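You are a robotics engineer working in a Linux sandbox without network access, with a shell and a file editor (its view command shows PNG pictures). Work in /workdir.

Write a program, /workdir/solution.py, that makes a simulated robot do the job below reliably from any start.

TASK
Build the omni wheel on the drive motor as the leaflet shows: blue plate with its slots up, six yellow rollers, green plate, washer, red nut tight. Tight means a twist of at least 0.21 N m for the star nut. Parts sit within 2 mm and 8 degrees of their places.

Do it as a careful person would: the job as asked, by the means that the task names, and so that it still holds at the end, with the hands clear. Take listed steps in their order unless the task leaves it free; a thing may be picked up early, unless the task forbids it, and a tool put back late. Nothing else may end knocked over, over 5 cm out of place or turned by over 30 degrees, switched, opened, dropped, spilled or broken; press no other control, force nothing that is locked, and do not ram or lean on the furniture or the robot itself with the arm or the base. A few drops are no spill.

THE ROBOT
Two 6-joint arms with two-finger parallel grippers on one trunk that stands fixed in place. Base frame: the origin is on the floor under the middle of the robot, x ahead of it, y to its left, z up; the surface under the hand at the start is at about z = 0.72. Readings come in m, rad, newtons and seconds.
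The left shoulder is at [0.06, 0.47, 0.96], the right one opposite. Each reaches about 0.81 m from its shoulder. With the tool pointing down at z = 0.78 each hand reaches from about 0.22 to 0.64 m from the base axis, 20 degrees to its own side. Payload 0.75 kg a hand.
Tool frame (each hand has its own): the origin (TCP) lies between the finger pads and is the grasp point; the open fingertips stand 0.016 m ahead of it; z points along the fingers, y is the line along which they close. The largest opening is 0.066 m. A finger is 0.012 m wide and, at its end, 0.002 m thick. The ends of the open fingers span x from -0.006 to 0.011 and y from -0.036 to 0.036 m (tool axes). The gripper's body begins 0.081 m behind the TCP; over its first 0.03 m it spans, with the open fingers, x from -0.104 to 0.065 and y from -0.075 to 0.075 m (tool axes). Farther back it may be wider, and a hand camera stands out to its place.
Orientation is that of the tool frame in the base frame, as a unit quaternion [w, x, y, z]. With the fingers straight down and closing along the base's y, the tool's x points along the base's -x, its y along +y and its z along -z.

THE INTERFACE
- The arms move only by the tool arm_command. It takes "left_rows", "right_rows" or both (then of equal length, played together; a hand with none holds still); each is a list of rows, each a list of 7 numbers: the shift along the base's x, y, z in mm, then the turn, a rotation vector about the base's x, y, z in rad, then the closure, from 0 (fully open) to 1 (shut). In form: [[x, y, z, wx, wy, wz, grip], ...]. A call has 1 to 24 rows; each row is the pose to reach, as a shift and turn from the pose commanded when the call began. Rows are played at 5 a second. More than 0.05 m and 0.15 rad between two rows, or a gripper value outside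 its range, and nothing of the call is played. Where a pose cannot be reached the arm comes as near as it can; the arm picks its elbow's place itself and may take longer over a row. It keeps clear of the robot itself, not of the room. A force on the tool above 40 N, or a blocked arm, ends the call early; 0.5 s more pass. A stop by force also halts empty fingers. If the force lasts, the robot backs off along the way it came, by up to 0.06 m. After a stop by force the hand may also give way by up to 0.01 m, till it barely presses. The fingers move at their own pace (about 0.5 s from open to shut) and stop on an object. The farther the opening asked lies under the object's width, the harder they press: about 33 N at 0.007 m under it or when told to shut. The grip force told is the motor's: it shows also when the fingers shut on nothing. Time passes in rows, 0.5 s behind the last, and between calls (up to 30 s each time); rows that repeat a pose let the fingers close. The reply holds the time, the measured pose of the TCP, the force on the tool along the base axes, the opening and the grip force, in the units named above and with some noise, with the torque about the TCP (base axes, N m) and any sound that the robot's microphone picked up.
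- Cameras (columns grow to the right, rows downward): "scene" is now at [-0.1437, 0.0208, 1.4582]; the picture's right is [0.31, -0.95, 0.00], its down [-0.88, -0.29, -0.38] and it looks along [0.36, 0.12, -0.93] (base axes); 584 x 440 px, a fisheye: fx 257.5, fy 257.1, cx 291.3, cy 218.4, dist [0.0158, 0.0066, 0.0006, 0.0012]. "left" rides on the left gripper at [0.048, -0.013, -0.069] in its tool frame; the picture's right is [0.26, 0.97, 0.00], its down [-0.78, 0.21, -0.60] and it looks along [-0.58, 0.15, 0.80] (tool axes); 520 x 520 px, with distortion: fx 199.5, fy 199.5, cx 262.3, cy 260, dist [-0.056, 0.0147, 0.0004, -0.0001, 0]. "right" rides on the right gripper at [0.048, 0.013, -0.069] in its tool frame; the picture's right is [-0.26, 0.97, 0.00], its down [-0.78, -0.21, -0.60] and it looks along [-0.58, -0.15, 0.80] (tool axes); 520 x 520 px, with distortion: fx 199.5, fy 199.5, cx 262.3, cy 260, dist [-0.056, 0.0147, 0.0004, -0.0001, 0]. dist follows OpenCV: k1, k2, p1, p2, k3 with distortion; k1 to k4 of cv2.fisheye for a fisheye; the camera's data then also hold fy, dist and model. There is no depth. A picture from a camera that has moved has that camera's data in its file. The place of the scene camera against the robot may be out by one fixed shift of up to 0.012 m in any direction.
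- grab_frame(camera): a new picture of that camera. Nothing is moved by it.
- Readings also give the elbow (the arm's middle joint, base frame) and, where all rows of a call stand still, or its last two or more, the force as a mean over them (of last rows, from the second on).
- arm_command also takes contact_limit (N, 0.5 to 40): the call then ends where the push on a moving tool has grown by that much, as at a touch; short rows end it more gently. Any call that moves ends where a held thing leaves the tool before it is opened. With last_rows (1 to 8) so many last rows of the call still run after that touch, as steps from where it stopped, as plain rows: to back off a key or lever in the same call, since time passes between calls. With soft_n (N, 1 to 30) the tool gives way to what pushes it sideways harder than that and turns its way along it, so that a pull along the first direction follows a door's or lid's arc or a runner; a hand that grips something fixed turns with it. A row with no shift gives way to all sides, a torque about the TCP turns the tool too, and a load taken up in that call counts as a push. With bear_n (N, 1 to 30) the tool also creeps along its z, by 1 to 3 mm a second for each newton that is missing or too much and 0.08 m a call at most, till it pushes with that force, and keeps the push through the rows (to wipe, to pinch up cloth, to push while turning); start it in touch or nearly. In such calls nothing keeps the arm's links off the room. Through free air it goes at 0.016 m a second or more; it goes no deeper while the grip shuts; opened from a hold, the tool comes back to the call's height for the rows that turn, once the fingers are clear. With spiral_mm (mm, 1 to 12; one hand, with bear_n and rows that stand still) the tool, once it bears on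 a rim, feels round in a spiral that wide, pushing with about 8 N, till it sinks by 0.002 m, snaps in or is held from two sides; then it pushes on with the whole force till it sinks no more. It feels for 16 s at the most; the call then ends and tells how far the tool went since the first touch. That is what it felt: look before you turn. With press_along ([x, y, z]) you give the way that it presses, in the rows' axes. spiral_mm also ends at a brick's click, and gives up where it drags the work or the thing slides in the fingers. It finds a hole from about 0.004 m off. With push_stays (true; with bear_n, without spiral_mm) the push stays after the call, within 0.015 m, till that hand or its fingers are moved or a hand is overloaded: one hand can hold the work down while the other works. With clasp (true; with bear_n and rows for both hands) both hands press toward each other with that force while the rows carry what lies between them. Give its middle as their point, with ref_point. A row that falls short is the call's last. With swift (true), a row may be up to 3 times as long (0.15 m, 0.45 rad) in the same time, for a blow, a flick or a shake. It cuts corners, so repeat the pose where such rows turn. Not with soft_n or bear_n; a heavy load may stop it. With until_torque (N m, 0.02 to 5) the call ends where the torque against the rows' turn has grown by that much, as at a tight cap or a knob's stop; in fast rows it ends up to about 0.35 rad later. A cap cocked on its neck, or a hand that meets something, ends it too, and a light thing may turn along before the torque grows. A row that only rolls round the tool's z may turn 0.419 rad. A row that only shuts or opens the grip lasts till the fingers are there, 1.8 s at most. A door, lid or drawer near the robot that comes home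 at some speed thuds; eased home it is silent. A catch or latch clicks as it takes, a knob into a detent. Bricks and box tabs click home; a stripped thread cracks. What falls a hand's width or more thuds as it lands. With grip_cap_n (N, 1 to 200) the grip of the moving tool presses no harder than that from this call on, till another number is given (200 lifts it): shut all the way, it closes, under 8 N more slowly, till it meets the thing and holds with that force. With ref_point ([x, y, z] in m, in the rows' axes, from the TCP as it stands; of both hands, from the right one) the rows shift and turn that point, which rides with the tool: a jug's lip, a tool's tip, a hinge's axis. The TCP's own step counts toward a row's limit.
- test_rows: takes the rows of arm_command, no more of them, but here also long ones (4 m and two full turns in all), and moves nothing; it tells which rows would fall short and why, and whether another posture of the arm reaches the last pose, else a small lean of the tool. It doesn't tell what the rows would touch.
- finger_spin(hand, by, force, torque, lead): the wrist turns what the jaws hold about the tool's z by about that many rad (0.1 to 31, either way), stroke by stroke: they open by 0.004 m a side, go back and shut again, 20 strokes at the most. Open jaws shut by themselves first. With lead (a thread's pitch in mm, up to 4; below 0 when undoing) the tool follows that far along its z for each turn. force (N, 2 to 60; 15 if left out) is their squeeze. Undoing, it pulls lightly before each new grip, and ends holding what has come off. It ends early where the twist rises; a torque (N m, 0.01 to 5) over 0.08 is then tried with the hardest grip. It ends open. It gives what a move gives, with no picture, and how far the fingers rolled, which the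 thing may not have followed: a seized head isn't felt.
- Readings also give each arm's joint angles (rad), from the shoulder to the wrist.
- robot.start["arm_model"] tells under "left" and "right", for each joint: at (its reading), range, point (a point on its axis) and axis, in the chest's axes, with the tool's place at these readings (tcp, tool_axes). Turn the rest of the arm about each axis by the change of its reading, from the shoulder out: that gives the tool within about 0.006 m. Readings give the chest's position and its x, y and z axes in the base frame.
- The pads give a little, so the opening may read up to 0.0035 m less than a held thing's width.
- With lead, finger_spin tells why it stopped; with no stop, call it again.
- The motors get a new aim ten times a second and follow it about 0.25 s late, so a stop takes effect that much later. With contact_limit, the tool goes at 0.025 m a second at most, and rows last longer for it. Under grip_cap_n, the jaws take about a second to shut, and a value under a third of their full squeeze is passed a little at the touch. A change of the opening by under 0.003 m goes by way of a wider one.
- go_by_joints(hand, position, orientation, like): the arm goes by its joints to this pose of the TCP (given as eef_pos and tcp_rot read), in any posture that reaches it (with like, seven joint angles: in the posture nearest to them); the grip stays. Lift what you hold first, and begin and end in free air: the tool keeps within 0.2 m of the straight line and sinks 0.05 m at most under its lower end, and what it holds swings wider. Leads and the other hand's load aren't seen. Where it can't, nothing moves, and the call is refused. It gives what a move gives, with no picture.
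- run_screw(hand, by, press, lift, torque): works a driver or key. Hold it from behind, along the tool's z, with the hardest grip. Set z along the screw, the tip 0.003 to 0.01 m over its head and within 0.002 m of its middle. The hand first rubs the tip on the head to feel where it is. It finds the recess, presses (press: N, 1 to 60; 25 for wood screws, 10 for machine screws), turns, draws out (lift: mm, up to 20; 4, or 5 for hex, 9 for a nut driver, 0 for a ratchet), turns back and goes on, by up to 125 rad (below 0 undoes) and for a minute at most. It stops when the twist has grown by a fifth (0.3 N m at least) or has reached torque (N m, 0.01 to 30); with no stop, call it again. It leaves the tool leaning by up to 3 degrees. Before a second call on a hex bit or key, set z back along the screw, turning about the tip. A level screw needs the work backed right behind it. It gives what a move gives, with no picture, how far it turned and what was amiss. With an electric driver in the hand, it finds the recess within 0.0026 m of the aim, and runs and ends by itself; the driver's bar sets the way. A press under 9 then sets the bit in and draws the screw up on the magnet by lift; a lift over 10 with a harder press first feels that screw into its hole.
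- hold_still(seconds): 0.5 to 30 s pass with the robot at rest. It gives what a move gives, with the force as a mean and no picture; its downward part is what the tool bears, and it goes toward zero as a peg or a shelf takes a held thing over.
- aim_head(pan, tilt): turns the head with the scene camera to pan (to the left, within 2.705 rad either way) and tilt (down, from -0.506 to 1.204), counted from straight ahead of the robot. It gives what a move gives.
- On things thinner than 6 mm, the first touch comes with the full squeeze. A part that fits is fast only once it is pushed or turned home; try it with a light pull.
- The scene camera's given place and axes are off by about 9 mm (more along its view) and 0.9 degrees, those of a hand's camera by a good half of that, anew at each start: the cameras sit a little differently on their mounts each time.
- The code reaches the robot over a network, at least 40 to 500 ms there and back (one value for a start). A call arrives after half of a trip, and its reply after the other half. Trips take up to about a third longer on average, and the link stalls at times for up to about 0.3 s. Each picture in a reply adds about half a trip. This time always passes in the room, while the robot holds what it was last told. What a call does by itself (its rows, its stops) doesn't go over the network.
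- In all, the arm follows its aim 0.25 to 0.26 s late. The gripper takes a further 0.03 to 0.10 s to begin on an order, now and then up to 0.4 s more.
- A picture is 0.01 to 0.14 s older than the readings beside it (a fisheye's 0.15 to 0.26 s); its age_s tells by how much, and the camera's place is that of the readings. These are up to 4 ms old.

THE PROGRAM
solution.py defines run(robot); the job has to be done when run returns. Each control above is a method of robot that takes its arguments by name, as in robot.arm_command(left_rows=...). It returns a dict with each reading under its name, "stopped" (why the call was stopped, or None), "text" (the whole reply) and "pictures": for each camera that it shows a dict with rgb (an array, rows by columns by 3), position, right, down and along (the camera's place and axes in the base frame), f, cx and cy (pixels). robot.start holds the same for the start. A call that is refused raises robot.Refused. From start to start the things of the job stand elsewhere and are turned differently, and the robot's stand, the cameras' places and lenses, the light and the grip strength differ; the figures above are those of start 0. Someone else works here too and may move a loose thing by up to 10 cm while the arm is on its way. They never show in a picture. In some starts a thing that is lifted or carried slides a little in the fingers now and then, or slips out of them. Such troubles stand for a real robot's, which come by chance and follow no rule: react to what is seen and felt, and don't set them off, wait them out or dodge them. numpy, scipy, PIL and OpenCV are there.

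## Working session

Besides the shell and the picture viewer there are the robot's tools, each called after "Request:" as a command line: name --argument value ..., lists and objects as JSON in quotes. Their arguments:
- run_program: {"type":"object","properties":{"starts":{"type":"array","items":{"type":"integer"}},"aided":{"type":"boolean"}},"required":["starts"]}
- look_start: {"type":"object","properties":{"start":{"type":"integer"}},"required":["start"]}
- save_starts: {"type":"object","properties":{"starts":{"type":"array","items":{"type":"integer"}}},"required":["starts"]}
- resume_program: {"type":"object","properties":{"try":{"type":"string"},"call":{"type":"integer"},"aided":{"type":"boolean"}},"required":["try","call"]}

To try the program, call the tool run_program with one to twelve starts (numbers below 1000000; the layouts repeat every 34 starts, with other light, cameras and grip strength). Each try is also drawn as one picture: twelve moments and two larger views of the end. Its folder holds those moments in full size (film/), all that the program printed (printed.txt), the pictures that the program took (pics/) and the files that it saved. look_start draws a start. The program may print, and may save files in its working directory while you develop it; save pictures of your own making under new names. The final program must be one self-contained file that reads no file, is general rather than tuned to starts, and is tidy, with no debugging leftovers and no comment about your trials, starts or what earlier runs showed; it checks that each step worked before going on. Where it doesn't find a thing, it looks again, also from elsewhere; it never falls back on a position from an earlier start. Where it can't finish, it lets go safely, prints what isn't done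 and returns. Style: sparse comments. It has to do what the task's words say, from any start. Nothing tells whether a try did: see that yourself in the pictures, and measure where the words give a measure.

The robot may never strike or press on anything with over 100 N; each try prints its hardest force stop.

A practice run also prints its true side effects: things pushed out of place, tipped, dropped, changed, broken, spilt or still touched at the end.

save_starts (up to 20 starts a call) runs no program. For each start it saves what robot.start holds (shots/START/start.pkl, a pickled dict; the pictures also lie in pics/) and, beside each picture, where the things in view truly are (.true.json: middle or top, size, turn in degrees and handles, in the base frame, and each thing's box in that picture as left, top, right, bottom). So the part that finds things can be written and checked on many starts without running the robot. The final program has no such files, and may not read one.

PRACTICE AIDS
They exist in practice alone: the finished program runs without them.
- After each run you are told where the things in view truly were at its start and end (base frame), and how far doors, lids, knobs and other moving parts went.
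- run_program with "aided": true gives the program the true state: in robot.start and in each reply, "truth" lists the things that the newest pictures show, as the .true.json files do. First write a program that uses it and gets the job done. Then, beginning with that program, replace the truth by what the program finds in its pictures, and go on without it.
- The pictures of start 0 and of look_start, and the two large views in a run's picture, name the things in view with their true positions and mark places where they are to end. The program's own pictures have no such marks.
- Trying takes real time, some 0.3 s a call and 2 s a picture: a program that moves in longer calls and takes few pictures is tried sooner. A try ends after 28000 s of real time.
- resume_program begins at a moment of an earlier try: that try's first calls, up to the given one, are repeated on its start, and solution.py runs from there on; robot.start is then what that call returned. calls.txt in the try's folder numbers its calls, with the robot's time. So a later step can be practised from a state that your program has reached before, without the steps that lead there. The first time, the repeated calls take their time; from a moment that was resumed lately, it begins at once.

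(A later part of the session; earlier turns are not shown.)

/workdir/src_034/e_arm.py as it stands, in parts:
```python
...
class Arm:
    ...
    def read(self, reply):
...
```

View /workdir/runs/034_start165/film.png

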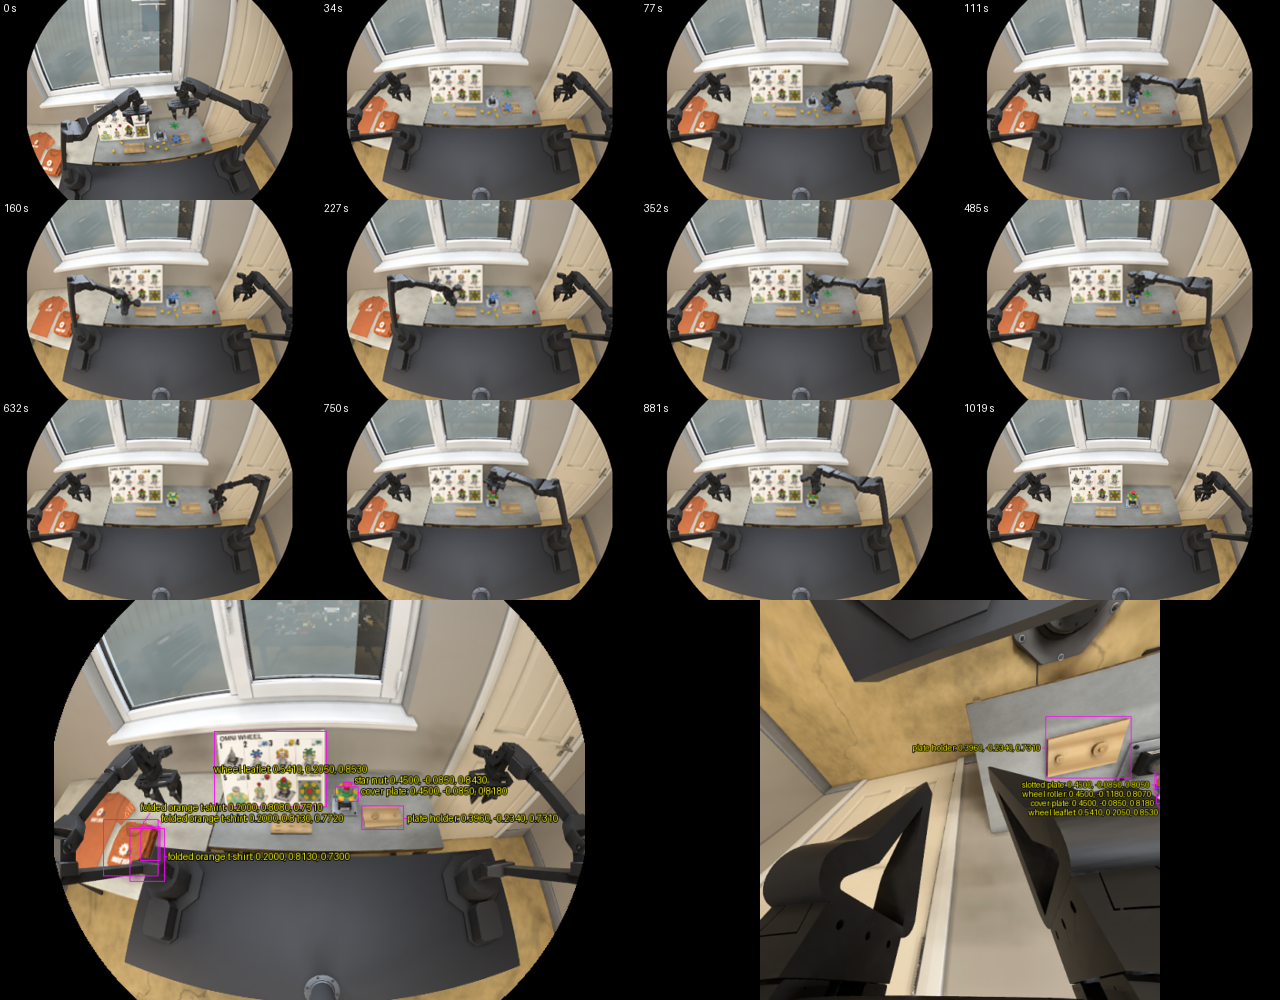

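```bash
cd /workdir && cat runs/034_start165/pics/615_right.json; cat > dev/ends.py <<'EOF'
import sys, glob, json, re, numpy as np, cv2
run = sys.argv[1]
tiles_a, tiles_b = [], []
def masks(im):
    h = cv2.cvtColor(im, cv2.COLOR_BGR2HSV)
    H, S, V = [h[..., i].astype(int) for i in range(3)]
    blue = (H > 98) & (H < 122) & (S > 110) & (V > 60)
    yel = (H > 20) & (H < 34) & (S > 140) & (V > 100)
    green = (H > 50) & (H < 88) & (S > 100) & (V > 50)
    red = ((H < 6) | (H > 172)) & (S > 130) & (V > 60)
    return blue, yel, green, red
def crop(im, c, r):
    big = cv2.copyMakeBorder(im, r, r, r, r, cv2.BORDER_CONSTANT)
    x, y = int(c[0]), int(c[1])
    return cv2.resize(big[y:y + 2 * r, x:x + 2 * r], (320, 320), interpolation=cv2.INTER_CUBIC)
for d in sorted(glob.glob(f'runs/{run}_start*')):
    pics = sorted(glob.glob(d + '/pics/*_left.png') + glob.glob(d + '/pics/*_right.png'), key=lambda p: int(re.findall(r'/(\d+)_[lr]', p)[-1]))
    best = (0, None, None)
    for k, p in enumerate(pics):
        im = cv2.imread(p)
        b, y, g, r = masks(im)
        m = cv2.morphologyEx((b | y).astype(np.uint8), cv2.MORPH_CLOSE, np.ones((7, 7), np.uint8))
        n, lab, st, cen = cv2.connectedComponentsWithStats(m)
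        for i in range(1, n):
            sel = lab == i
            nb, ny = (b & sel).sum(), (y & sel).sum()
            x0, y0, w, h = st[i, :4]
            if nb > 800 and ny > 800 and g[y0:y0 + h, x0:x0 + w].sum() < 30 and g.sum() < 2500:
                best = (k, im, cen[i])
    name = d.split('start')[1]
    t = crop(best[1], best[2], 100) if best[1] is not None else np.zeros((320, 320, 3), np.uint8)
    cv2.putText(t, name, (5, 20), 0, 0.7, (255, 255, 255), 2); tiles_a.append(t)
    im = cv2.imread(pics[-1]); g = masks(im)[2]
    ys, xs = np.nonzero(g)
    t = crop(im, (xs.mean(), ys.mean()) if len(xs) else (260, 260), 130)
    cv2.putText(t, name, (5, 20), 0, 0.7, (255, 255, 255), 2); tiles_b.append(t)
for tiles, out in ((tiles_a, 'tmp/a.png'), (tiles_b, 'tmp/b.png')):
    while len(tiles) % 4: tiles.append(np.zeros_like(tiles[0]))
    cv2.imwrite(out, np.vstack([np.hstack(tiles[i:i + 4]) for i in range(0, len(tiles), 4)]))
EOF
python3 dev/ends.py 034
```

```text
{"position": [0.4416, -0.1459, 0.9234], "right": [-0.9739, 0.2152, 0.0721], "down": [0.2004, 0.6658, 0.7187], "along": [0.1067, 0.7145, -0.6915], "f": 199.5, "cx": 262.3, "cy": 260.0, "fy": 199.5, "dist": [-0.056, 0.0147, 0.0004, -0.0001, 0], "model": "radial", "age_s": 0.05}
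```

View /workdir/tmp/a.png

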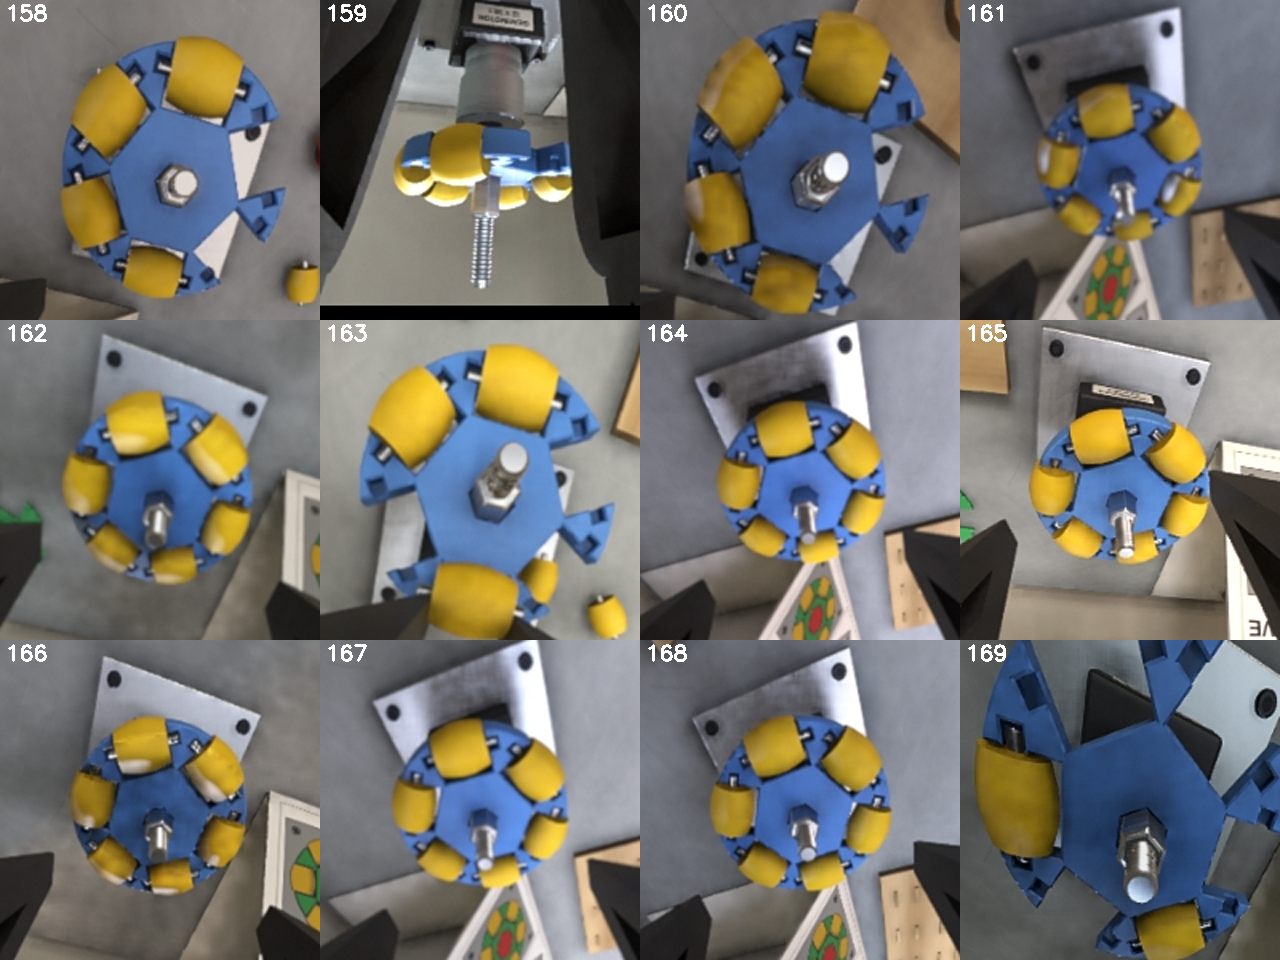

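View /workdir/tmp/b.png

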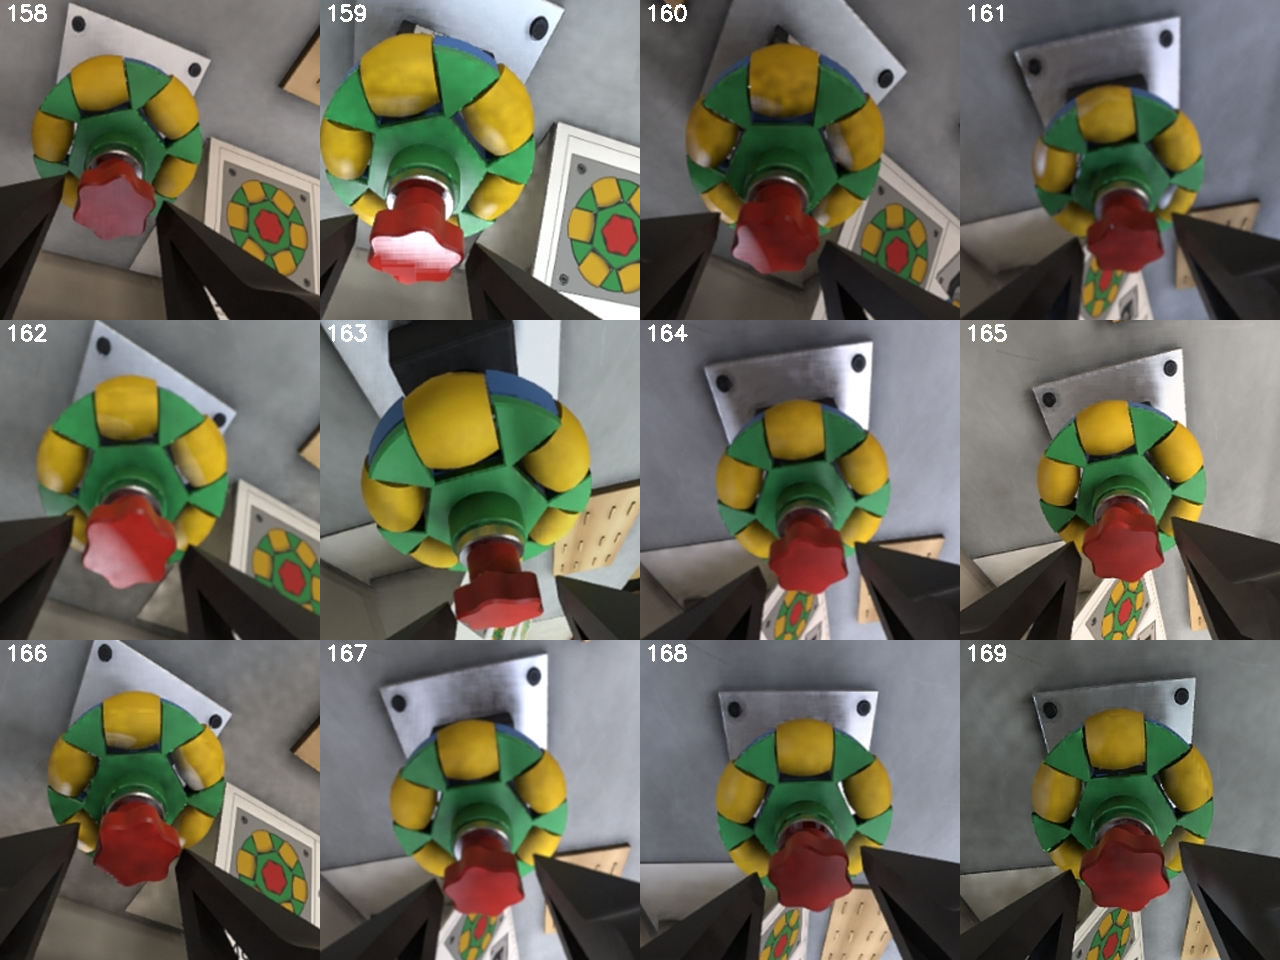

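```bash
cd /workdir && cat > dev/ends2.py <<'EOF'
import sys, glob, json, re, numpy as np, cv2
run = sys.argv[1]
exec(open('dev/ends.py').read().split("for d in")[0])
rows = []
for arg in sys.argv[2:]:
    s, x, y = arg.split(',')
    P = np.array([float(x), float(y), 0.81])
    d = f'runs/{run}_start{s}'
    pics = sorted(glob.glob(d + '/pics/*_left.png') + glob.glob(d + '/pics/*_right.png'), key=lambda p: int(re.findall(r'/(\d+)_[lr]', p)[-1]))
    out = []
    for p in pics:
        c = json.load(open(p[:-3] + 'json'))
        v = np.array([c['right'], c['down'], c['along']]) @ (P - c['position'])
        if v[2] < 0.07: continue
        u = np.array([c['cx'], c['cy']]) + c['f'] * v[:2] / v[2]
        r = int(c['f'] * 0.07 / v[2])
        if (u < r * 0.6).any() or (u > 520 - r * 0.6).any() or np.linalg.norm(v) > 0.22: continue
        t = crop(cv2.imread(p), u, r)
        b, yy, g, rr = masks(t)
        cv2.putText(t, s + ' ' + p.split('/')[-1][:-4], (5, 20), 0, 0.6, (255, 255, 255), 2)
        out.append((t, b.sum(), g.sum(), rr.sum()))
    first_green = next(i for i, o in enumerate(out) if o[2] > 4000 and i > len(out) / 3)
    rows.append(np.hstack([o[0] for o in out[first_green - 4:first_green]]))
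cv2.imwrite('tmp/a.png', np.vstack(rows))
EOF
python3 dev/ends2.py 034 158,0.45,0.065 160,0.5,0.065 169,0.45,-0.135; for d in runs/034_start*; do echo $d $(grep -vc "arm_command$\|grab_frame$\|hold_still$" $d/calls.txt); done; grep -v "arm_command$\|grab_frame$\|hold_still$" runs/034_start161/calls.txt | head
```

```text
runs/034_start158 6
runs/034_start159 3
runs/034_start160 3
runs/034_start161 4
runs/034_start162 3
runs/034_start163 3
runs/034_start164 3
runs/034_start165 5
runs/034_start166 3
runs/034_start167 3
runs/034_start168 4
runs/034_start169 3
1 0.9 s go_by_joints
3 4.9 s go_by_joints
5 8.3 s aim_head
600 882.2 s go_by_joints
```

View /workdir/tmp/a.png

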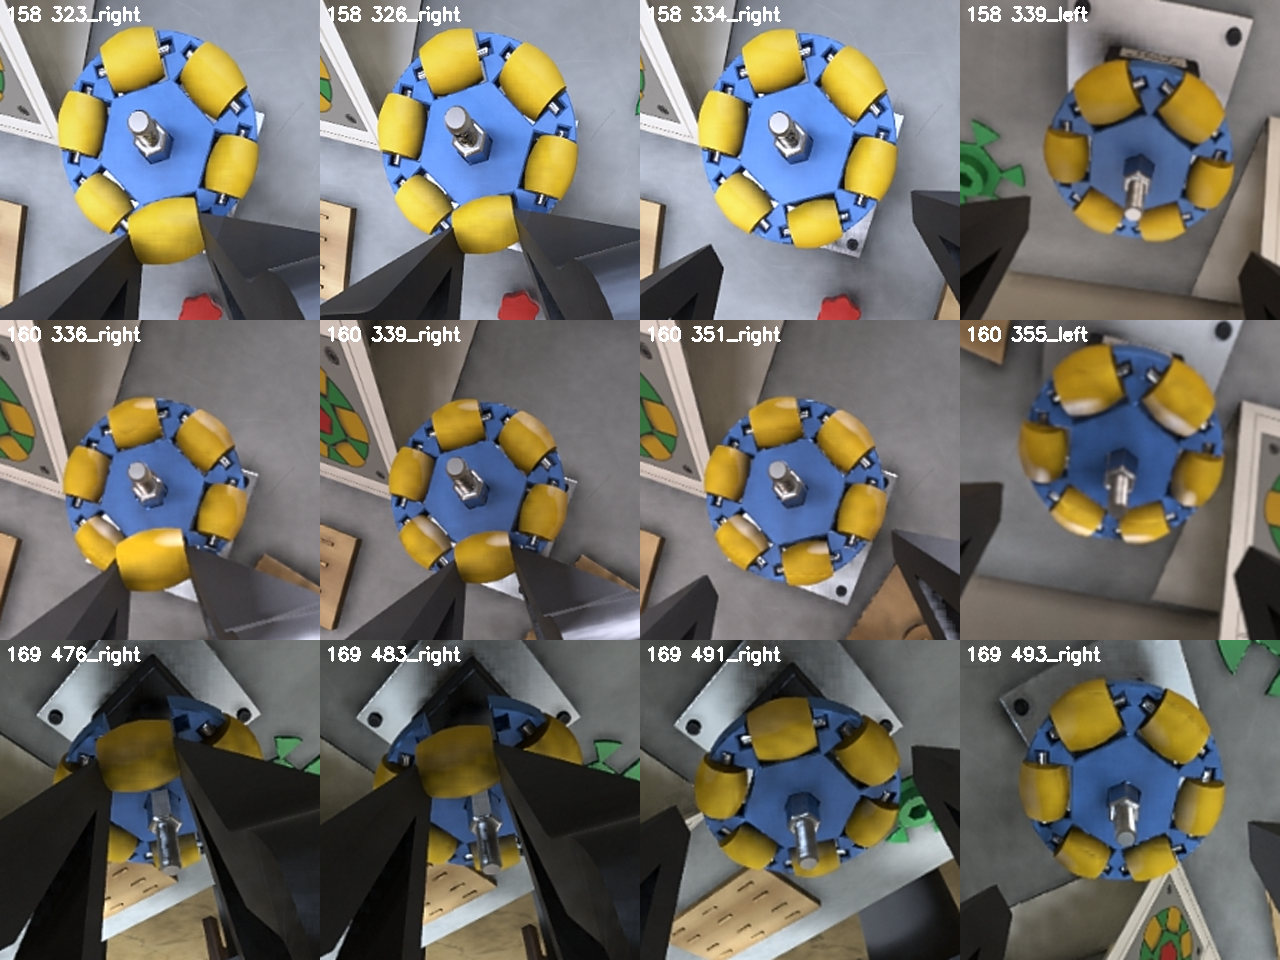

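```bash
cd /workdir && sed -n 1,560p solution.py
```

```text
"""Builds the omni wheel on the drive motor: blue plate, six rollers, green plate, washer, nut."""
import copy
from collections import defaultdict
from contextlib import suppress
from itertools import islice, product

import cv2
import numpy as np
from scipy import ndimage
from scipy.optimize import linear_sum_assignment
from scipy.spatial import ConvexHull
from scipy.spatial.transform import Rotation

MM = 1e-3
DEG = np.pi / 180
SIXTH = np.pi / 3
UP = np.array([0.0, 0.0, 1.0])
HANDS = ("left", "right")
TABLE = 0.72


# ---------------------------------------------------------------- rigid motions

def rot(v):
    return Rotation.from_rotvec(v).as_matrix()


def rotvec(R):
    return Rotation.from_matrix(R).as_rotvec()


def rz(a):
    c, s = np.cos(a), np.sin(a)
    return np.array([[c, -s, 0], [s, c, 0], [0, 0, 1.0]])


def pose(p=(0, 0, 0), R=None):
    T = np.eye(4)
    T[:3, 3] = p
    if R is not None:
        T[:3, :3] = R
    return T


def inv(T):
    return pose(-T[:3, :3].T @ T[:3, 3], T[:3, :3].T)


def apply(T, X):
    return np.asarray(X) @ T[:3, :3].T + T[:3, 3]


def shifted(T, d):
    return pose(T[:3, 3] + d, T[:3, :3])


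def unit(v):
    return v / np.maximum(np.linalg.norm(v, axis=-1, keepdims=True), 1e-12)


def wrap(a, period=2 * np.pi):
    return (a + period / 2) % period - period / 2


def heading(v):
    return np.arctan2(v[1], v[0])


def flat(a):
    return np.array([np.cos(a), np.sin(a), 0.0])


def gap(A, B):
    """Shift and turn that lead from pose A to pose B."""
    return np.r_[B[:3, 3] - A[:3, 3], rotvec(B[:3, :3] @ A[:3, :3].T)]


def nudged(T, d):
    return pose(T[:3, 3] + d[:3], rot(d[3:]) @ T[:3, :3])


def lever(pivot, point):
    """How a shift and a turn about the pivot move a pose at the point."""
    return np.block([[np.eye(3), np.cross(np.eye(3), point - pivot).T], [np.zeros((3, 3)), np.eye(3)]])


def turn_between(a, b):
    axis = np.cross(a, b)
    return rot(unit(axis) * np.arctan2(np.linalg.norm(axis), a @ b))


# ---------------------------------------------------------------- pictures

# Hue and its half width in degrees, and the saturation at which a pixel begins to count and counts in full.
HUES = {"blue": (216, 18, 0.22, 0.38), "green": (142, 26, 0.15, 0.30),
        "red": (350, 22, 0.20, 0.38), "yellow": (51, 20, 0.42, 0.58)}


class View:
    """One picture with its lens; T is the camera's pose."""

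    def __init__(self, pic):
        self.rgb = np.asarray(pic["rgb"], np.float32)
        u, _, v = np.linalg.svd(np.array([pic["right"], pic["down"], pic["along"]], float).T)
        self.T = pose(pic["position"], u @ v)
        self.f = np.array([pic["f"], pic.get("fy", pic["f"])])
        self.c = np.array([pic["cx"], pic["cy"]])
        self.k = np.r_[pic.get("dist", []), np.zeros(5)]
        self.fisheye = pic.get("model") == "fisheye"
        self.size = np.array(self.rgb.shape[1::-1])
        self.maps = {}

    def _bend(self, r2):
        k = self.k
        if self.fisheye:
            return 1 + r2 * (k[0] + r2 * (k[1] + r2 * (k[2] + r2 * k[3])))
        return 1 + r2 * (k[0] + r2 * (k[1] + r2 * k[4]))

    def _skew(self, a):
        x, y, k = a[..., 0], a[..., 1], self.k
        r2 = x * x + y * y
        return np.stack([2 * k[2] * x * y + k[3] * (r2 + 2 * x * x),
                         k[2] * (r2 + 2 * y * y) + 2 * k[3] * x * y], -1)

    def project(self, X):
        """Pixels of points given in the camera's frame."""
        if self.fisheye:
            r = np.maximum(np.hypot(X[..., 0], X[..., 1]), 1e-9)
            t = np.arctan2(r, X[..., 2])
            a = X[..., :2] * (t * self._bend(t * t) / r)[..., None]
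        else:
            a = np.clip(X[..., :2] / np.maximum(X[..., 2:], 1e-4), -4, 4)
            a = a * self._bend((a * a).sum(-1))[..., None] + self._skew(a)
        return a * self.f + self.c

    def rays(self, uv):
        d = (np.asarray(uv, float) - self.c) / self.f
        a = d
        for _ in range(12):
            a = (d if self.fisheye else d - self._skew(a)) / self._bend((a * a).sum(-1))[..., None]
        if self.fisheye:
            t = np.maximum(np.linalg.norm(a, axis=-1, keepdims=True), 1e-9)
            return np.concatenate([a * np.sin(t) / t, np.cos(t)], -1)
        return unit(np.concatenate([a, np.ones_like(a[..., :1])], -1))

    def pixels(self, X):
        return self.project(apply(inv(self.T), X))

    def on_level(self, uv, z):
        r = self.rays(uv) @ self.T[:3, :3].T
        return self.T[:3, 3] + r * ((z - self.T[2, 3]) / np.minimum(r[..., 2], -1e-3))[..., None]

    def inside(self, uv, margin=3):
        return ((uv > margin) & (uv < self.size - 1 - margin)).all(-1)

    def sample(self, image, uv):
        shape = uv.shape[:-1]
        if uv.size == 0:
            return np.zeros(shape + image.shape[2:], np.float32)
        m = uv.reshape(shape[0], -1, 2).astype(np.float32)
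        out = cv2.remap(image, m, None, cv2.INTER_LINEAR, borderMode=cv2.BORDER_REPLICATE)
        return out.reshape(shape + image.shape[2:])

    def colour(self, name):
        """How much each pixel looks like the plastic of that colour, 0 to 1."""
        if name not in self.maps:
            rgb = cv2.GaussianBlur(self.balanced(), (0, 0), 0.6)
            middle, width, pale, full = HUES[name]
            off = wrap(cv2.cvtColor(rgb, cv2.COLOR_RGB2HSV)[..., 0] - middle, 360)
            strength = (rgb.max(-1) - rgb.min(-1)) / (rgb.max(-1) + 12)
            if name == "yellow":
                # Wood is more orange and paler.
                strength = strength + 0.012 * np.minimum(off + 11, 15)
            self.maps[name] = (ramp(np.abs(off), width + 8, width) * ramp(strength, pale, full)).astype(np.float32)
        return self.maps[name]

    def slopes(self):
        """Gradients of the brightness, relative to it."""
        if "slopes" not in self.maps:
            grey = cv2.GaussianBlur(np.log(self.rgb.mean(-1) + 30), (0, 0), 0.9)
            self.maps["slopes"] = np.dstack(np.gradient(grey)[::-1])
        return self.maps["slopes"]

    def balanced(self):
        """The picture with the colour cast taken out, going by its greyish parts."""
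        if "balanced" not in self.maps:
            px = self.rgb[::4, ::4].reshape(-1, 3)
            top, low = px.max(1), px.min(1)
            grey = px[(top > 50) & (top < 245) & (top - low < 0.33 * top)]
            cast = np.median(grey / grey.mean(1, keepdims=True), 0) if len(grey) > 200 else np.ones(3)
            self.maps["balanced"] = self.rgb / cast.astype(np.float32)
        return self.maps["balanced"]


def ramp(v, zero, one):
    return np.clip((v - zero) / (one - zero), 0, 1)


# ---------------------------------------------------------------- shapes

class Shape:
    """A union of convex pieces, with points strewn along their edges.

    keep picks the points that are fit to measure by; creases says whether edges within the outline show."""

    def __init__(self, pieces, spacing=0.8 * MM, keep=None, creases=False):
        planes, self.starts, self.creases, rows = [], [], creases, []
        for corners in pieces:
            hull = ConvexHull(corners)
            self.starts.append(sum(map(len, planes)))
            planes.append(hull.equations[np.unique(hull.equations.round(6), axis=0, return_index=True)[1]])
            for i, (tri, near) in enumerate(zip(hull.simplices, hull.neighbors)):
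                for k, j in enumerate(near):
                    n1, n2 = hull.equations[i, :3], hull.equations[j, :3]
                    if j < i or n1 @ n2 > 1 - 1e-7:
                        continue
                    a, b = corners[np.delete(tri, k)]
                    length = np.linalg.norm(b - a)
                    count = max(1, round(length / spacing))
                    for s in (np.arange(count) + 0.5) / count:
                        rows.append(np.r_[a + s * (b - a), (b - a) / length, n1, n2, length / count])
        self.planes = np.vstack(planes).astype(np.float32)
        rows = np.array(rows)
        for a, b in ((1, 1), (1, -0.3), (-0.3, 1)):
            rows = rows[self.depth(rows[:, :3] + 0.1 * MM * (a * rows[:, 6:9] + b * rows[:, 9:12])) > 0.005 * MM]
        rows = rows[keep(*rows[:, :3].T / MM)] if keep else rows
        self.points, self.tangents, self.n1, self.n2 = (rows[:, i:i + 3] for i in (0, 3, 6, 9))
        self.lengths = rows[:, 12]
        self.size = np.linalg.norm(np.vstack(pieces), axis=1).max()

    def depth(self, X):
        """Roughly how far points lie outside the shape."""
        d = X @ self.planes[:, :3].T + self.planes[:, 3]
        return np.maximum.reduceat(d, self.starts, axis=1).min(1)

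    def reach(self, eye, directions):
        """Length of each ray up to the shape, infinite where it misses."""
        slope = directions.astype(np.float32) @ self.planes[:, :3].T
        slope[slope == 0] = 1e-12
        t = -(self.planes[:, :3] @ eye + self.planes[:, 3]).astype(np.float32) / slope
        enter = np.maximum.reduceat(np.where(slope < 0, t, 0), self.starts, axis=1)
        leave = np.minimum.reduceat(np.where(slope > 0, t, np.inf), self.starts, axis=1)
        return np.where(enter < leave, enter, np.inf).min(1)

    def reach_from_camera(self, T, rays):
        return self.reach(inv(T)[:3, 3], rays @ T[:3, :3])


def prism(outline, z0, z1):
    outline = np.asarray(outline, float)
    return np.vstack([np.c_[outline, np.full(len(outline), z)] for z in (z0, z1)]) * MM


def box(low, high):
    return prism([(x, y) for x in (low[0], high[0]) for y in (low[1], high[1])], low[2], high[2])


def ring(radius, n, phase=0.0):
    a = phase + 2 * np.pi * np.arange(n) / n
    return radius * np.c_[np.cos(a), np.sin(a)]


def square(half):
    return ring(half * np.sqrt(2), 4, np.pi / 4)


def hexagon(apothem, phase=0.0):
    return ring(apothem / np.cos(SIXTH / 2), 6, phase)


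def lathe(profile, n=32):
    """A convex body of revolution from (radius, height) pairs in mm."""
    return np.vstack([np.c_[ring(r, n), np.full(n, z)] for r, z in profile]) * MM


def sixfold(pieces):
    return [p @ rz(k * SIXTH).T for k in range(6) for p in pieces]


def hex_sector(inner, outer, z0, z1):
    t = np.tan(SIXTH / 2)
    return prism([(inner, -inner * t), (inner, inner * t), (outer, outer * t), (outer, -outer * t)], z0, z1)


def post(core, half, rim, z0, z1):
    """The wedge between two roller pockets."""
    first = np.arcsin(half / rim)
    arc = [rim * flat(a)[:2] for a in np.linspace(first, SIXTH - first, 5)]
    foot = np.array([core, half, 0])
    return prism(arc + [foot[:2], (rz(SIXTH) @ (foot * [1, -1, 1]))[:2]], z0, z1)


# ---------------------------------------------------------------- fitting shapes to pictures

def outline(view, shape, T, others=(), clear=2.5):
    """Visible edge points of a shape at pose T in the camera's frame.

    Gives their indices, pixels and outward normals in the picture. The others are shapes with
    their poses, which hide it where they are in front, or anywhere if they look the same."""
    eye = inv(T)[:3, 3]
    sight = shape.points - eye
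    f1, f2 = (sight * shape.n1).sum(1) < 0, (sight * shape.n2).sum(1) < 0
    wanted = f1 != f2
    if shape.creases:
        wanted |= f1 & f2 & ((shape.n1 * shape.n2).sum(1) < 0.8)
    idx = np.flatnonzero(wanted)
    X = apply(T, shape.points[idx])
    uv = view.project(X)
    along = view.project(X + 0.1 * MM * shape.tangents[idx] @ T[:3, :3].T) - uv
    normal = unit(along[:, ::-1] * [1, -1])
    side = view.project(X + 0.1 * MM * (shape.n1[idx] + shape.n2[idx]) @ T[:3, :3].T) - uv
    normal *= np.where((normal * side).sum(1) < 0, -1, 1)[:, None]
    ok = view.inside(uv, 5) & (X[:, 2] > 0.01) & (np.linalg.norm(along, axis=1) > 0.02 * view.f[0] * MM / X[:, 2])
    idx, X, uv, normal = idx[ok], X[ok], uv[ok], normal[ok]
    if len(idx) == 0:
        return idx, uv, normal
    far = np.linalg.norm(X, axis=1)
    if shape.creases:
        ok = shape.reach_from_camera(T, view.rays(uv + 0.3 * normal)) > far - 1.0 * MM
    else:
        ok = np.ones(len(idx), bool)
        for d in (0.3, clear):
            ok[ok] = np.isinf(shape.reach_from_camera(T, view.rays(uv[ok] + d * normal[ok])))
    for other, where in others:
        for d in (-clear, clear):
            ok[ok] = other.reach_from_camera(where, view.rays(uv[ok] + d * normal[ok])) > far[ok] + (other is shape)
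    return idx[ok], uv[ok], normal[ok]


def colour_edges(view, colour, uv, normal, span):
    """Offsets along the normals to where the colour ends, and how sure each is."""
    steps = np.arange(-span - 2, span + 2.01, 0.5)
    v = view.sample(view.colour(colour), uv[:, None] + steps[:, None] * normal[:, None])
    drop = (v[:, :-8] + v[:, 2:-6] - v[:, 6:-2] - v[:, 8:]) / 2
    steps = steps[4:-4]
    best = np.argmax(drop * np.exp(-0.5 * (steps / (1.2 * span)) ** 2), 1)
    sure = drop[np.arange(len(uv)), best]
    offset = steps[best]
    fine = np.arange(-2.5, 2.51, 0.5)
    for _ in range(2):
        c = view.sample(view.rgb, uv[:, None] + (offset[:, None] + fine)[..., None] * normal[:, None])
        inner, outer = c[:, :2].mean(1), c[:, -2:].mean(1)
        across = inner - outer
        share = ((c - outer[:, None]) * across[:, None]).sum(-1) / ((across * across).sum(-1)[:, None] + 1)
        offset = offset + np.clip(np.clip(share, 0, 1).sum(1) * 0.5 - 2.75, -1.2, 1.2)
    return offset, ramp(sure, 0.2, 0.5)


def plain_edges(view, uv, normal, span):
    """The same for any edge, whatever its colours."""
    steps = np.arange(-span - 1.5, span + 1.51, 0.5)
    along = normal[:, None, ::-1] * [1, -1]
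    at = uv[:, None] + steps[:, None] * normal[:, None]
    c = sum(view.sample(view.rgb, at + s * along) for s in (-1, 0, 1)) / 3
    rise = np.linalg.norm(c[:, 4:] - c[:, :-4], axis=-1) / ((c[:, 4:] + c[:, :-4]).mean(-1) + 60)
    steps = steps[2:-2]
    peak = (rise[:, 1:-1] >= rise[:, :-2]) & (rise[:, 1:-1] >= rise[:, 2:])
    worth = np.minimum(rise[:, 1:-1], 0.25) * peak * np.exp(-0.5 * (steps[1:-1] / (0.6 * span)) ** 2)
    best, row = np.argmax(worth, 1) + 1, np.arange(len(uv))
    a, b, c = rise[row, best - 1], rise[row, best], rise[row, best + 1]
    offset = steps[best] + 0.5 * np.clip((a - c) / (2 * (a - 2 * b + c) - 1e-9), -0.5, 0.5)
    return offset, ramp(b, 0.03, 0.12) * (worth.max(1) > 0)


def slide_outline(view, shape, T, colour, others, radius):
    """Slides the outline over the picture; gives the best match's score and pose."""
    _, uv, normal = outline(view, shape, T, others)
    if len(uv) < 12:
        return 0.0, T
    picked = np.linspace(0, len(uv) - 1, min(len(uv), 160)).astype(int)
    radius = int(np.ceil(radius))
    image = view.colour(colour)[..., None] if colour else view.slopes()
    image = np.pad(image, ((radius, radius), (radius, radius), (0, 0)), mode="edge")

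    def window(at):
        u, v = np.round(at).astype(int)
        return image[v:v + 2 * radius + 1, u:u + 2 * radius + 1]

    if colour:
        score = sum(window(p - 1.5 * n) - window(p + 1.5 * n) for p, n in zip(uv[picked], normal[picked]))[..., 0]
    else:
        score = sum(np.clip((np.abs(window(p) @ n) - np.abs(window(p) @ [n[1], -n[0]])) / 0.05, -0.5, 1)
                    for p, n in zip(uv[picked], normal[picked]))
    best = np.array(np.unravel_index(np.argmax(score), score.shape))[::-1] - radius
    middle = uv.mean(0)
    R = turn_between(*view.rays(np.array([middle, middle + best])))
    pivot = view.rays(middle) * np.linalg.norm(apply(T, shape.points.mean(0)))
    return score.max() / len(picked), shifted(T, R @ pivot - pivot)


def shift_dark_shape(view, shape, T):
    """Some shifts of a dark shape in space that leave it darker just inside its outline than just outside."""
    idx, _, normal = outline(view, shape, T)
    idx, normal = idx[::2], normal[::2]
    light = cv2.GaussianBlur(np.log(view.rgb.mean(-1) + 20), (0, 0), 1.0)
    weight = 1 / (shape.points[:, 2].max() + 6 * MM - shape.points[idx, 2])

    def scores(T, step, count):
        shifts = np.moveaxis(np.mgrid[(slice(-count, count + 1),) * 3], 0, -1) * step
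        uv = view.project(apply(T, shape.points[idx]) + shifts.reshape(-1, 1, 3))
        rise = view.sample(light, uv + 2000 * step * normal) - view.sample(light, uv - 2000 * step * normal)
        return shifts, (np.clip(rise, -0.35, 0.35) @ weight).reshape(shifts.shape[:3])

    shifts, score = scores(T, 2 * MM, 10)
    peaks = score == ndimage.maximum_filter(score, 3)
    for shift in shifts[peaks][np.argsort(-score[peaks])[:5]]:
        shifts, score = scores(shifted(T, shift), 0.6 * MM, 3)
        yield shifted(T, shift + shifts[score == score.max()][0])


class Fit:
    """A shape's pose in the camera's frame, with what the picture tells about it.

    share is the part of the outline that was found, count its length in steps of four pixels."""

    def __init__(self, T, info, share, count):
        self.T, self.info, self.share, self.count = T, info, share, count


def fit_shape(view, shape, T, colour=None, others=(), prior=None, spans=(8, 5, 3, 2, 2)):
    """Moves the pose T till the shape's edges lie on the picture's.

    prior is (pose, 6x6 information) for shifts and turns about the shape's origin."""
    T0, firm = prior if prior else (T, np.diag([1 / 0.05 ** 2] * 3 + [1 / 0.5 ** 2] * 3))
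    for span in spans:
        idx, uv, normal = outline(view, shape, T, others)
        if len(idx) < 12:
            return Fit(T, np.zeros((6, 6)), 0.0, 0.0)
        offset, sure = colour_edges(view, colour, uv, normal, span) if colour else plain_edges(view, uv, normal, span)
        goal = uv + offset[:, None] * normal
        # Neighbouring pixels tell much the same, so a point counts by the length that it stands for.
        X = apply(T, shape.points[idx])
        ends = view.project(X + shape.lengths[idx, None] * shape.tangents[idx] @ T[:3, :3].T)
        weight = np.minimum(np.linalg.norm(ends - uv, axis=1), 4) / 4
        for _ in range(3):
            X = apply(T, shape.points[idx])
            at = view.project(X)
            slope = np.stack([((view.project(X + 1e-5 * e) - at) * normal).sum(1) for e in np.eye(3)], 1) / 1e-5
            J = np.c_[slope, np.cross(X - T[:3, 3], slope)]
            miss = ((goal - at) * normal).sum(1)
            scale = 0.25 * span
            w = weight * sure / (1 + (miss / scale) ** 2) ** 2 / max(scale, 0.5) ** 2
            info = J.T @ (J * w[:, None])
            T = nudged(T, np.linalg.solve(info + firm, J.T @ (w * miss) + firm @ gap(T, T0)))
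    count = (weight * (np.abs(miss) < 1.0) * (sure > 0.3)).sum()
    return Fit(T, info, count / weight.sum(), count)


# ---------------------------------------------------------------- arms

def rx(a):
    c, s = np.cos(a), np.sin(a)
    return np.array([[1.0, 0, 0], [0, c, -s], [0, s, c]])


def ry(a):
    c, s = np.cos(a), np.sin(a)
    return np.array([[c, 0, s], [0, 1.0, 0], [-s, 0, c]])


DOWN = np.diag([-1.0, 1.0, -1.0])
AHEAD = ry(np.pi / 2)


def facing(yaw, lean=0.0, side=0.0):
    """Fingers down, the camera looking along yaw; lean tips them that way, side to the left of it."""
    return rz(yaw) @ ry(-lean) @ rx(side) @ DOWN


class Chain:
    """Kinematics of one arm. The angles are signed as for the right arm."""

    def __init__(self, model, chest):
        points = np.array(model["point"])
        self.shoulder = points[1] + chest
        upper = points[3] - points[1]
        self.upper = np.linalg.norm(upper)
        self.fore = np.linalg.norm(points[5] - points[3])
        self.hand = np.linalg.norm(model["tcp"] - points[5])
        self.crook = np.arcsin(upper @ np.cross(model["axis"][1], UP) / self.upper) - model["at"][1]
        mirror = np.sign(model["axis"][0][2])
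        self.signs = np.array([mirror, 1, 1, mirror, 1, mirror])
        self.limits = np.array(model["range"])[[0, 1, 3, 4, 5, 6]]
        self.offset, self.stand, self.ahead = np.zeros(6), np.eye(3), AHEAD
        turned = self.fk(np.array(model["at"])[[0, 1, 3, 4, 5, 6]] * self.signs)[:3, :3]
        self.ahead = AHEAD @ rot(rotvec(turned.T @ np.transpose(model["tool_axes"])))

    def frames(self, q):
        """The tool's pose, and each joint's axis and a point on it."""
        q = q + self.offset
        A = self.stand @ rz(q[0])
        elbow = self.shoulder + self.upper * (A @ ry(q[1] + self.crook))[:, 2]
        B = A @ ry(q[1] + q[2] - np.pi / 2)
        wrist = elbow + self.fore * B[:, 0]
        C = B @ rx(q[3]) @ ry(q[4])
        T = pose(wrist + self.hand * C[:, 0], C @ rx(q[5]) @ self.ahead)
        return (T, np.array([A[:, 2], A[:, 1], A[:, 1], B[:, 0], C[:, 1], C[:, 0]]),
                np.array([self.shoulder, self.shoulder, elbow, wrist, wrist, wrist]))

    def fk(self, q):
        return self.frames(q)[0]

    def jacobian(self, q):
        T, axes, points = self.frames(q)
        return np.c_[np.cross(axes, T[:3, 3] - points), axes].T

    def sag(self, q):
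        """How far gravity pulls each joint from its aim."""
        T, axes, points = self.frames(q)
        weight = points[3] + np.array([[0], [0.25], [0.25], [1], [1], [0]]) * (T[:3, 3] - points[3])
        return (np.cross(weight - points, -UP) * axes).sum(1) * [0, 0.040, 0.030, 0.06, 0.022, 0]

    def ik(self, T):
        """Joint angles for a pose, elbow up and wrist bent down; None beyond the reach."""
        w = (T[:3, 3] - self.hand * T[:3, :3] @ self.ahead[0] - self.shoulder) @ self.stand
        far = np.linalg.norm(w)
        bend = (far ** 2 - self.upper ** 2 - self.fore ** 2) / (2 * self.upper * self.fore)
        if abs(bend) > 1:
            return None
        bend = np.arccos(bend)
        q0 = heading(w)
        q1 = (np.arctan2(np.hypot(w[0], w[1]), w[2]) - self.crook
              - np.arctan2(self.fore * np.sin(bend), self.upper + self.fore * np.cos(bend)))
        q2 = bend + self.crook
        M = (self.stand @ rz(q0) @ ry(q1 + q2 - np.pi / 2)).T @ T[:3, :3] @ self.ahead.T
        return np.array([q0, q1, q2, np.arctan2(M[1, 0], -M[2, 0]), np.arccos(np.clip(M[0, 0], -1, 1)),
                         np.arctan2(M[0, 1], M[0, 2])]) - self.offset

    def ease(self, q):
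        """Room in rad to the nearest limit, stretched elbow or straight wrist."""
        if q is None:
            return -1.0
        return min((q - self.limits[:, 0]).min(), (self.limits[:, 1] - q).min(), q[2] - self.crook - 0.2, q[4] - 0.2)


class Hopeless(Exception):
    """The job can't be finished."""


class Trouble(Exception):
    """A step didn't work out."""


class Interrupted(Trouble):
    """A move ended early."""


class Arm:
    """Moves one arm to a fraction of a millimetre by leading each joint through its friction.

    A joint sticks while its aim is within some play around it; the middle and the
    half width of that play are learnt from the moves."""

    WIDE = 0.066
    PLAY = np.array([4, 10.5, 8, 3, 1.5, 3]) * 1e-3

    def __init__(self, robot, name):
        self.robot, self.name = robot, name
        self.chain = Chain(robot.start["arm_model"][name], np.array(robot.start["chest position"]))
        self.play = np.r_[np.zeros(6), self.PLAY]
```

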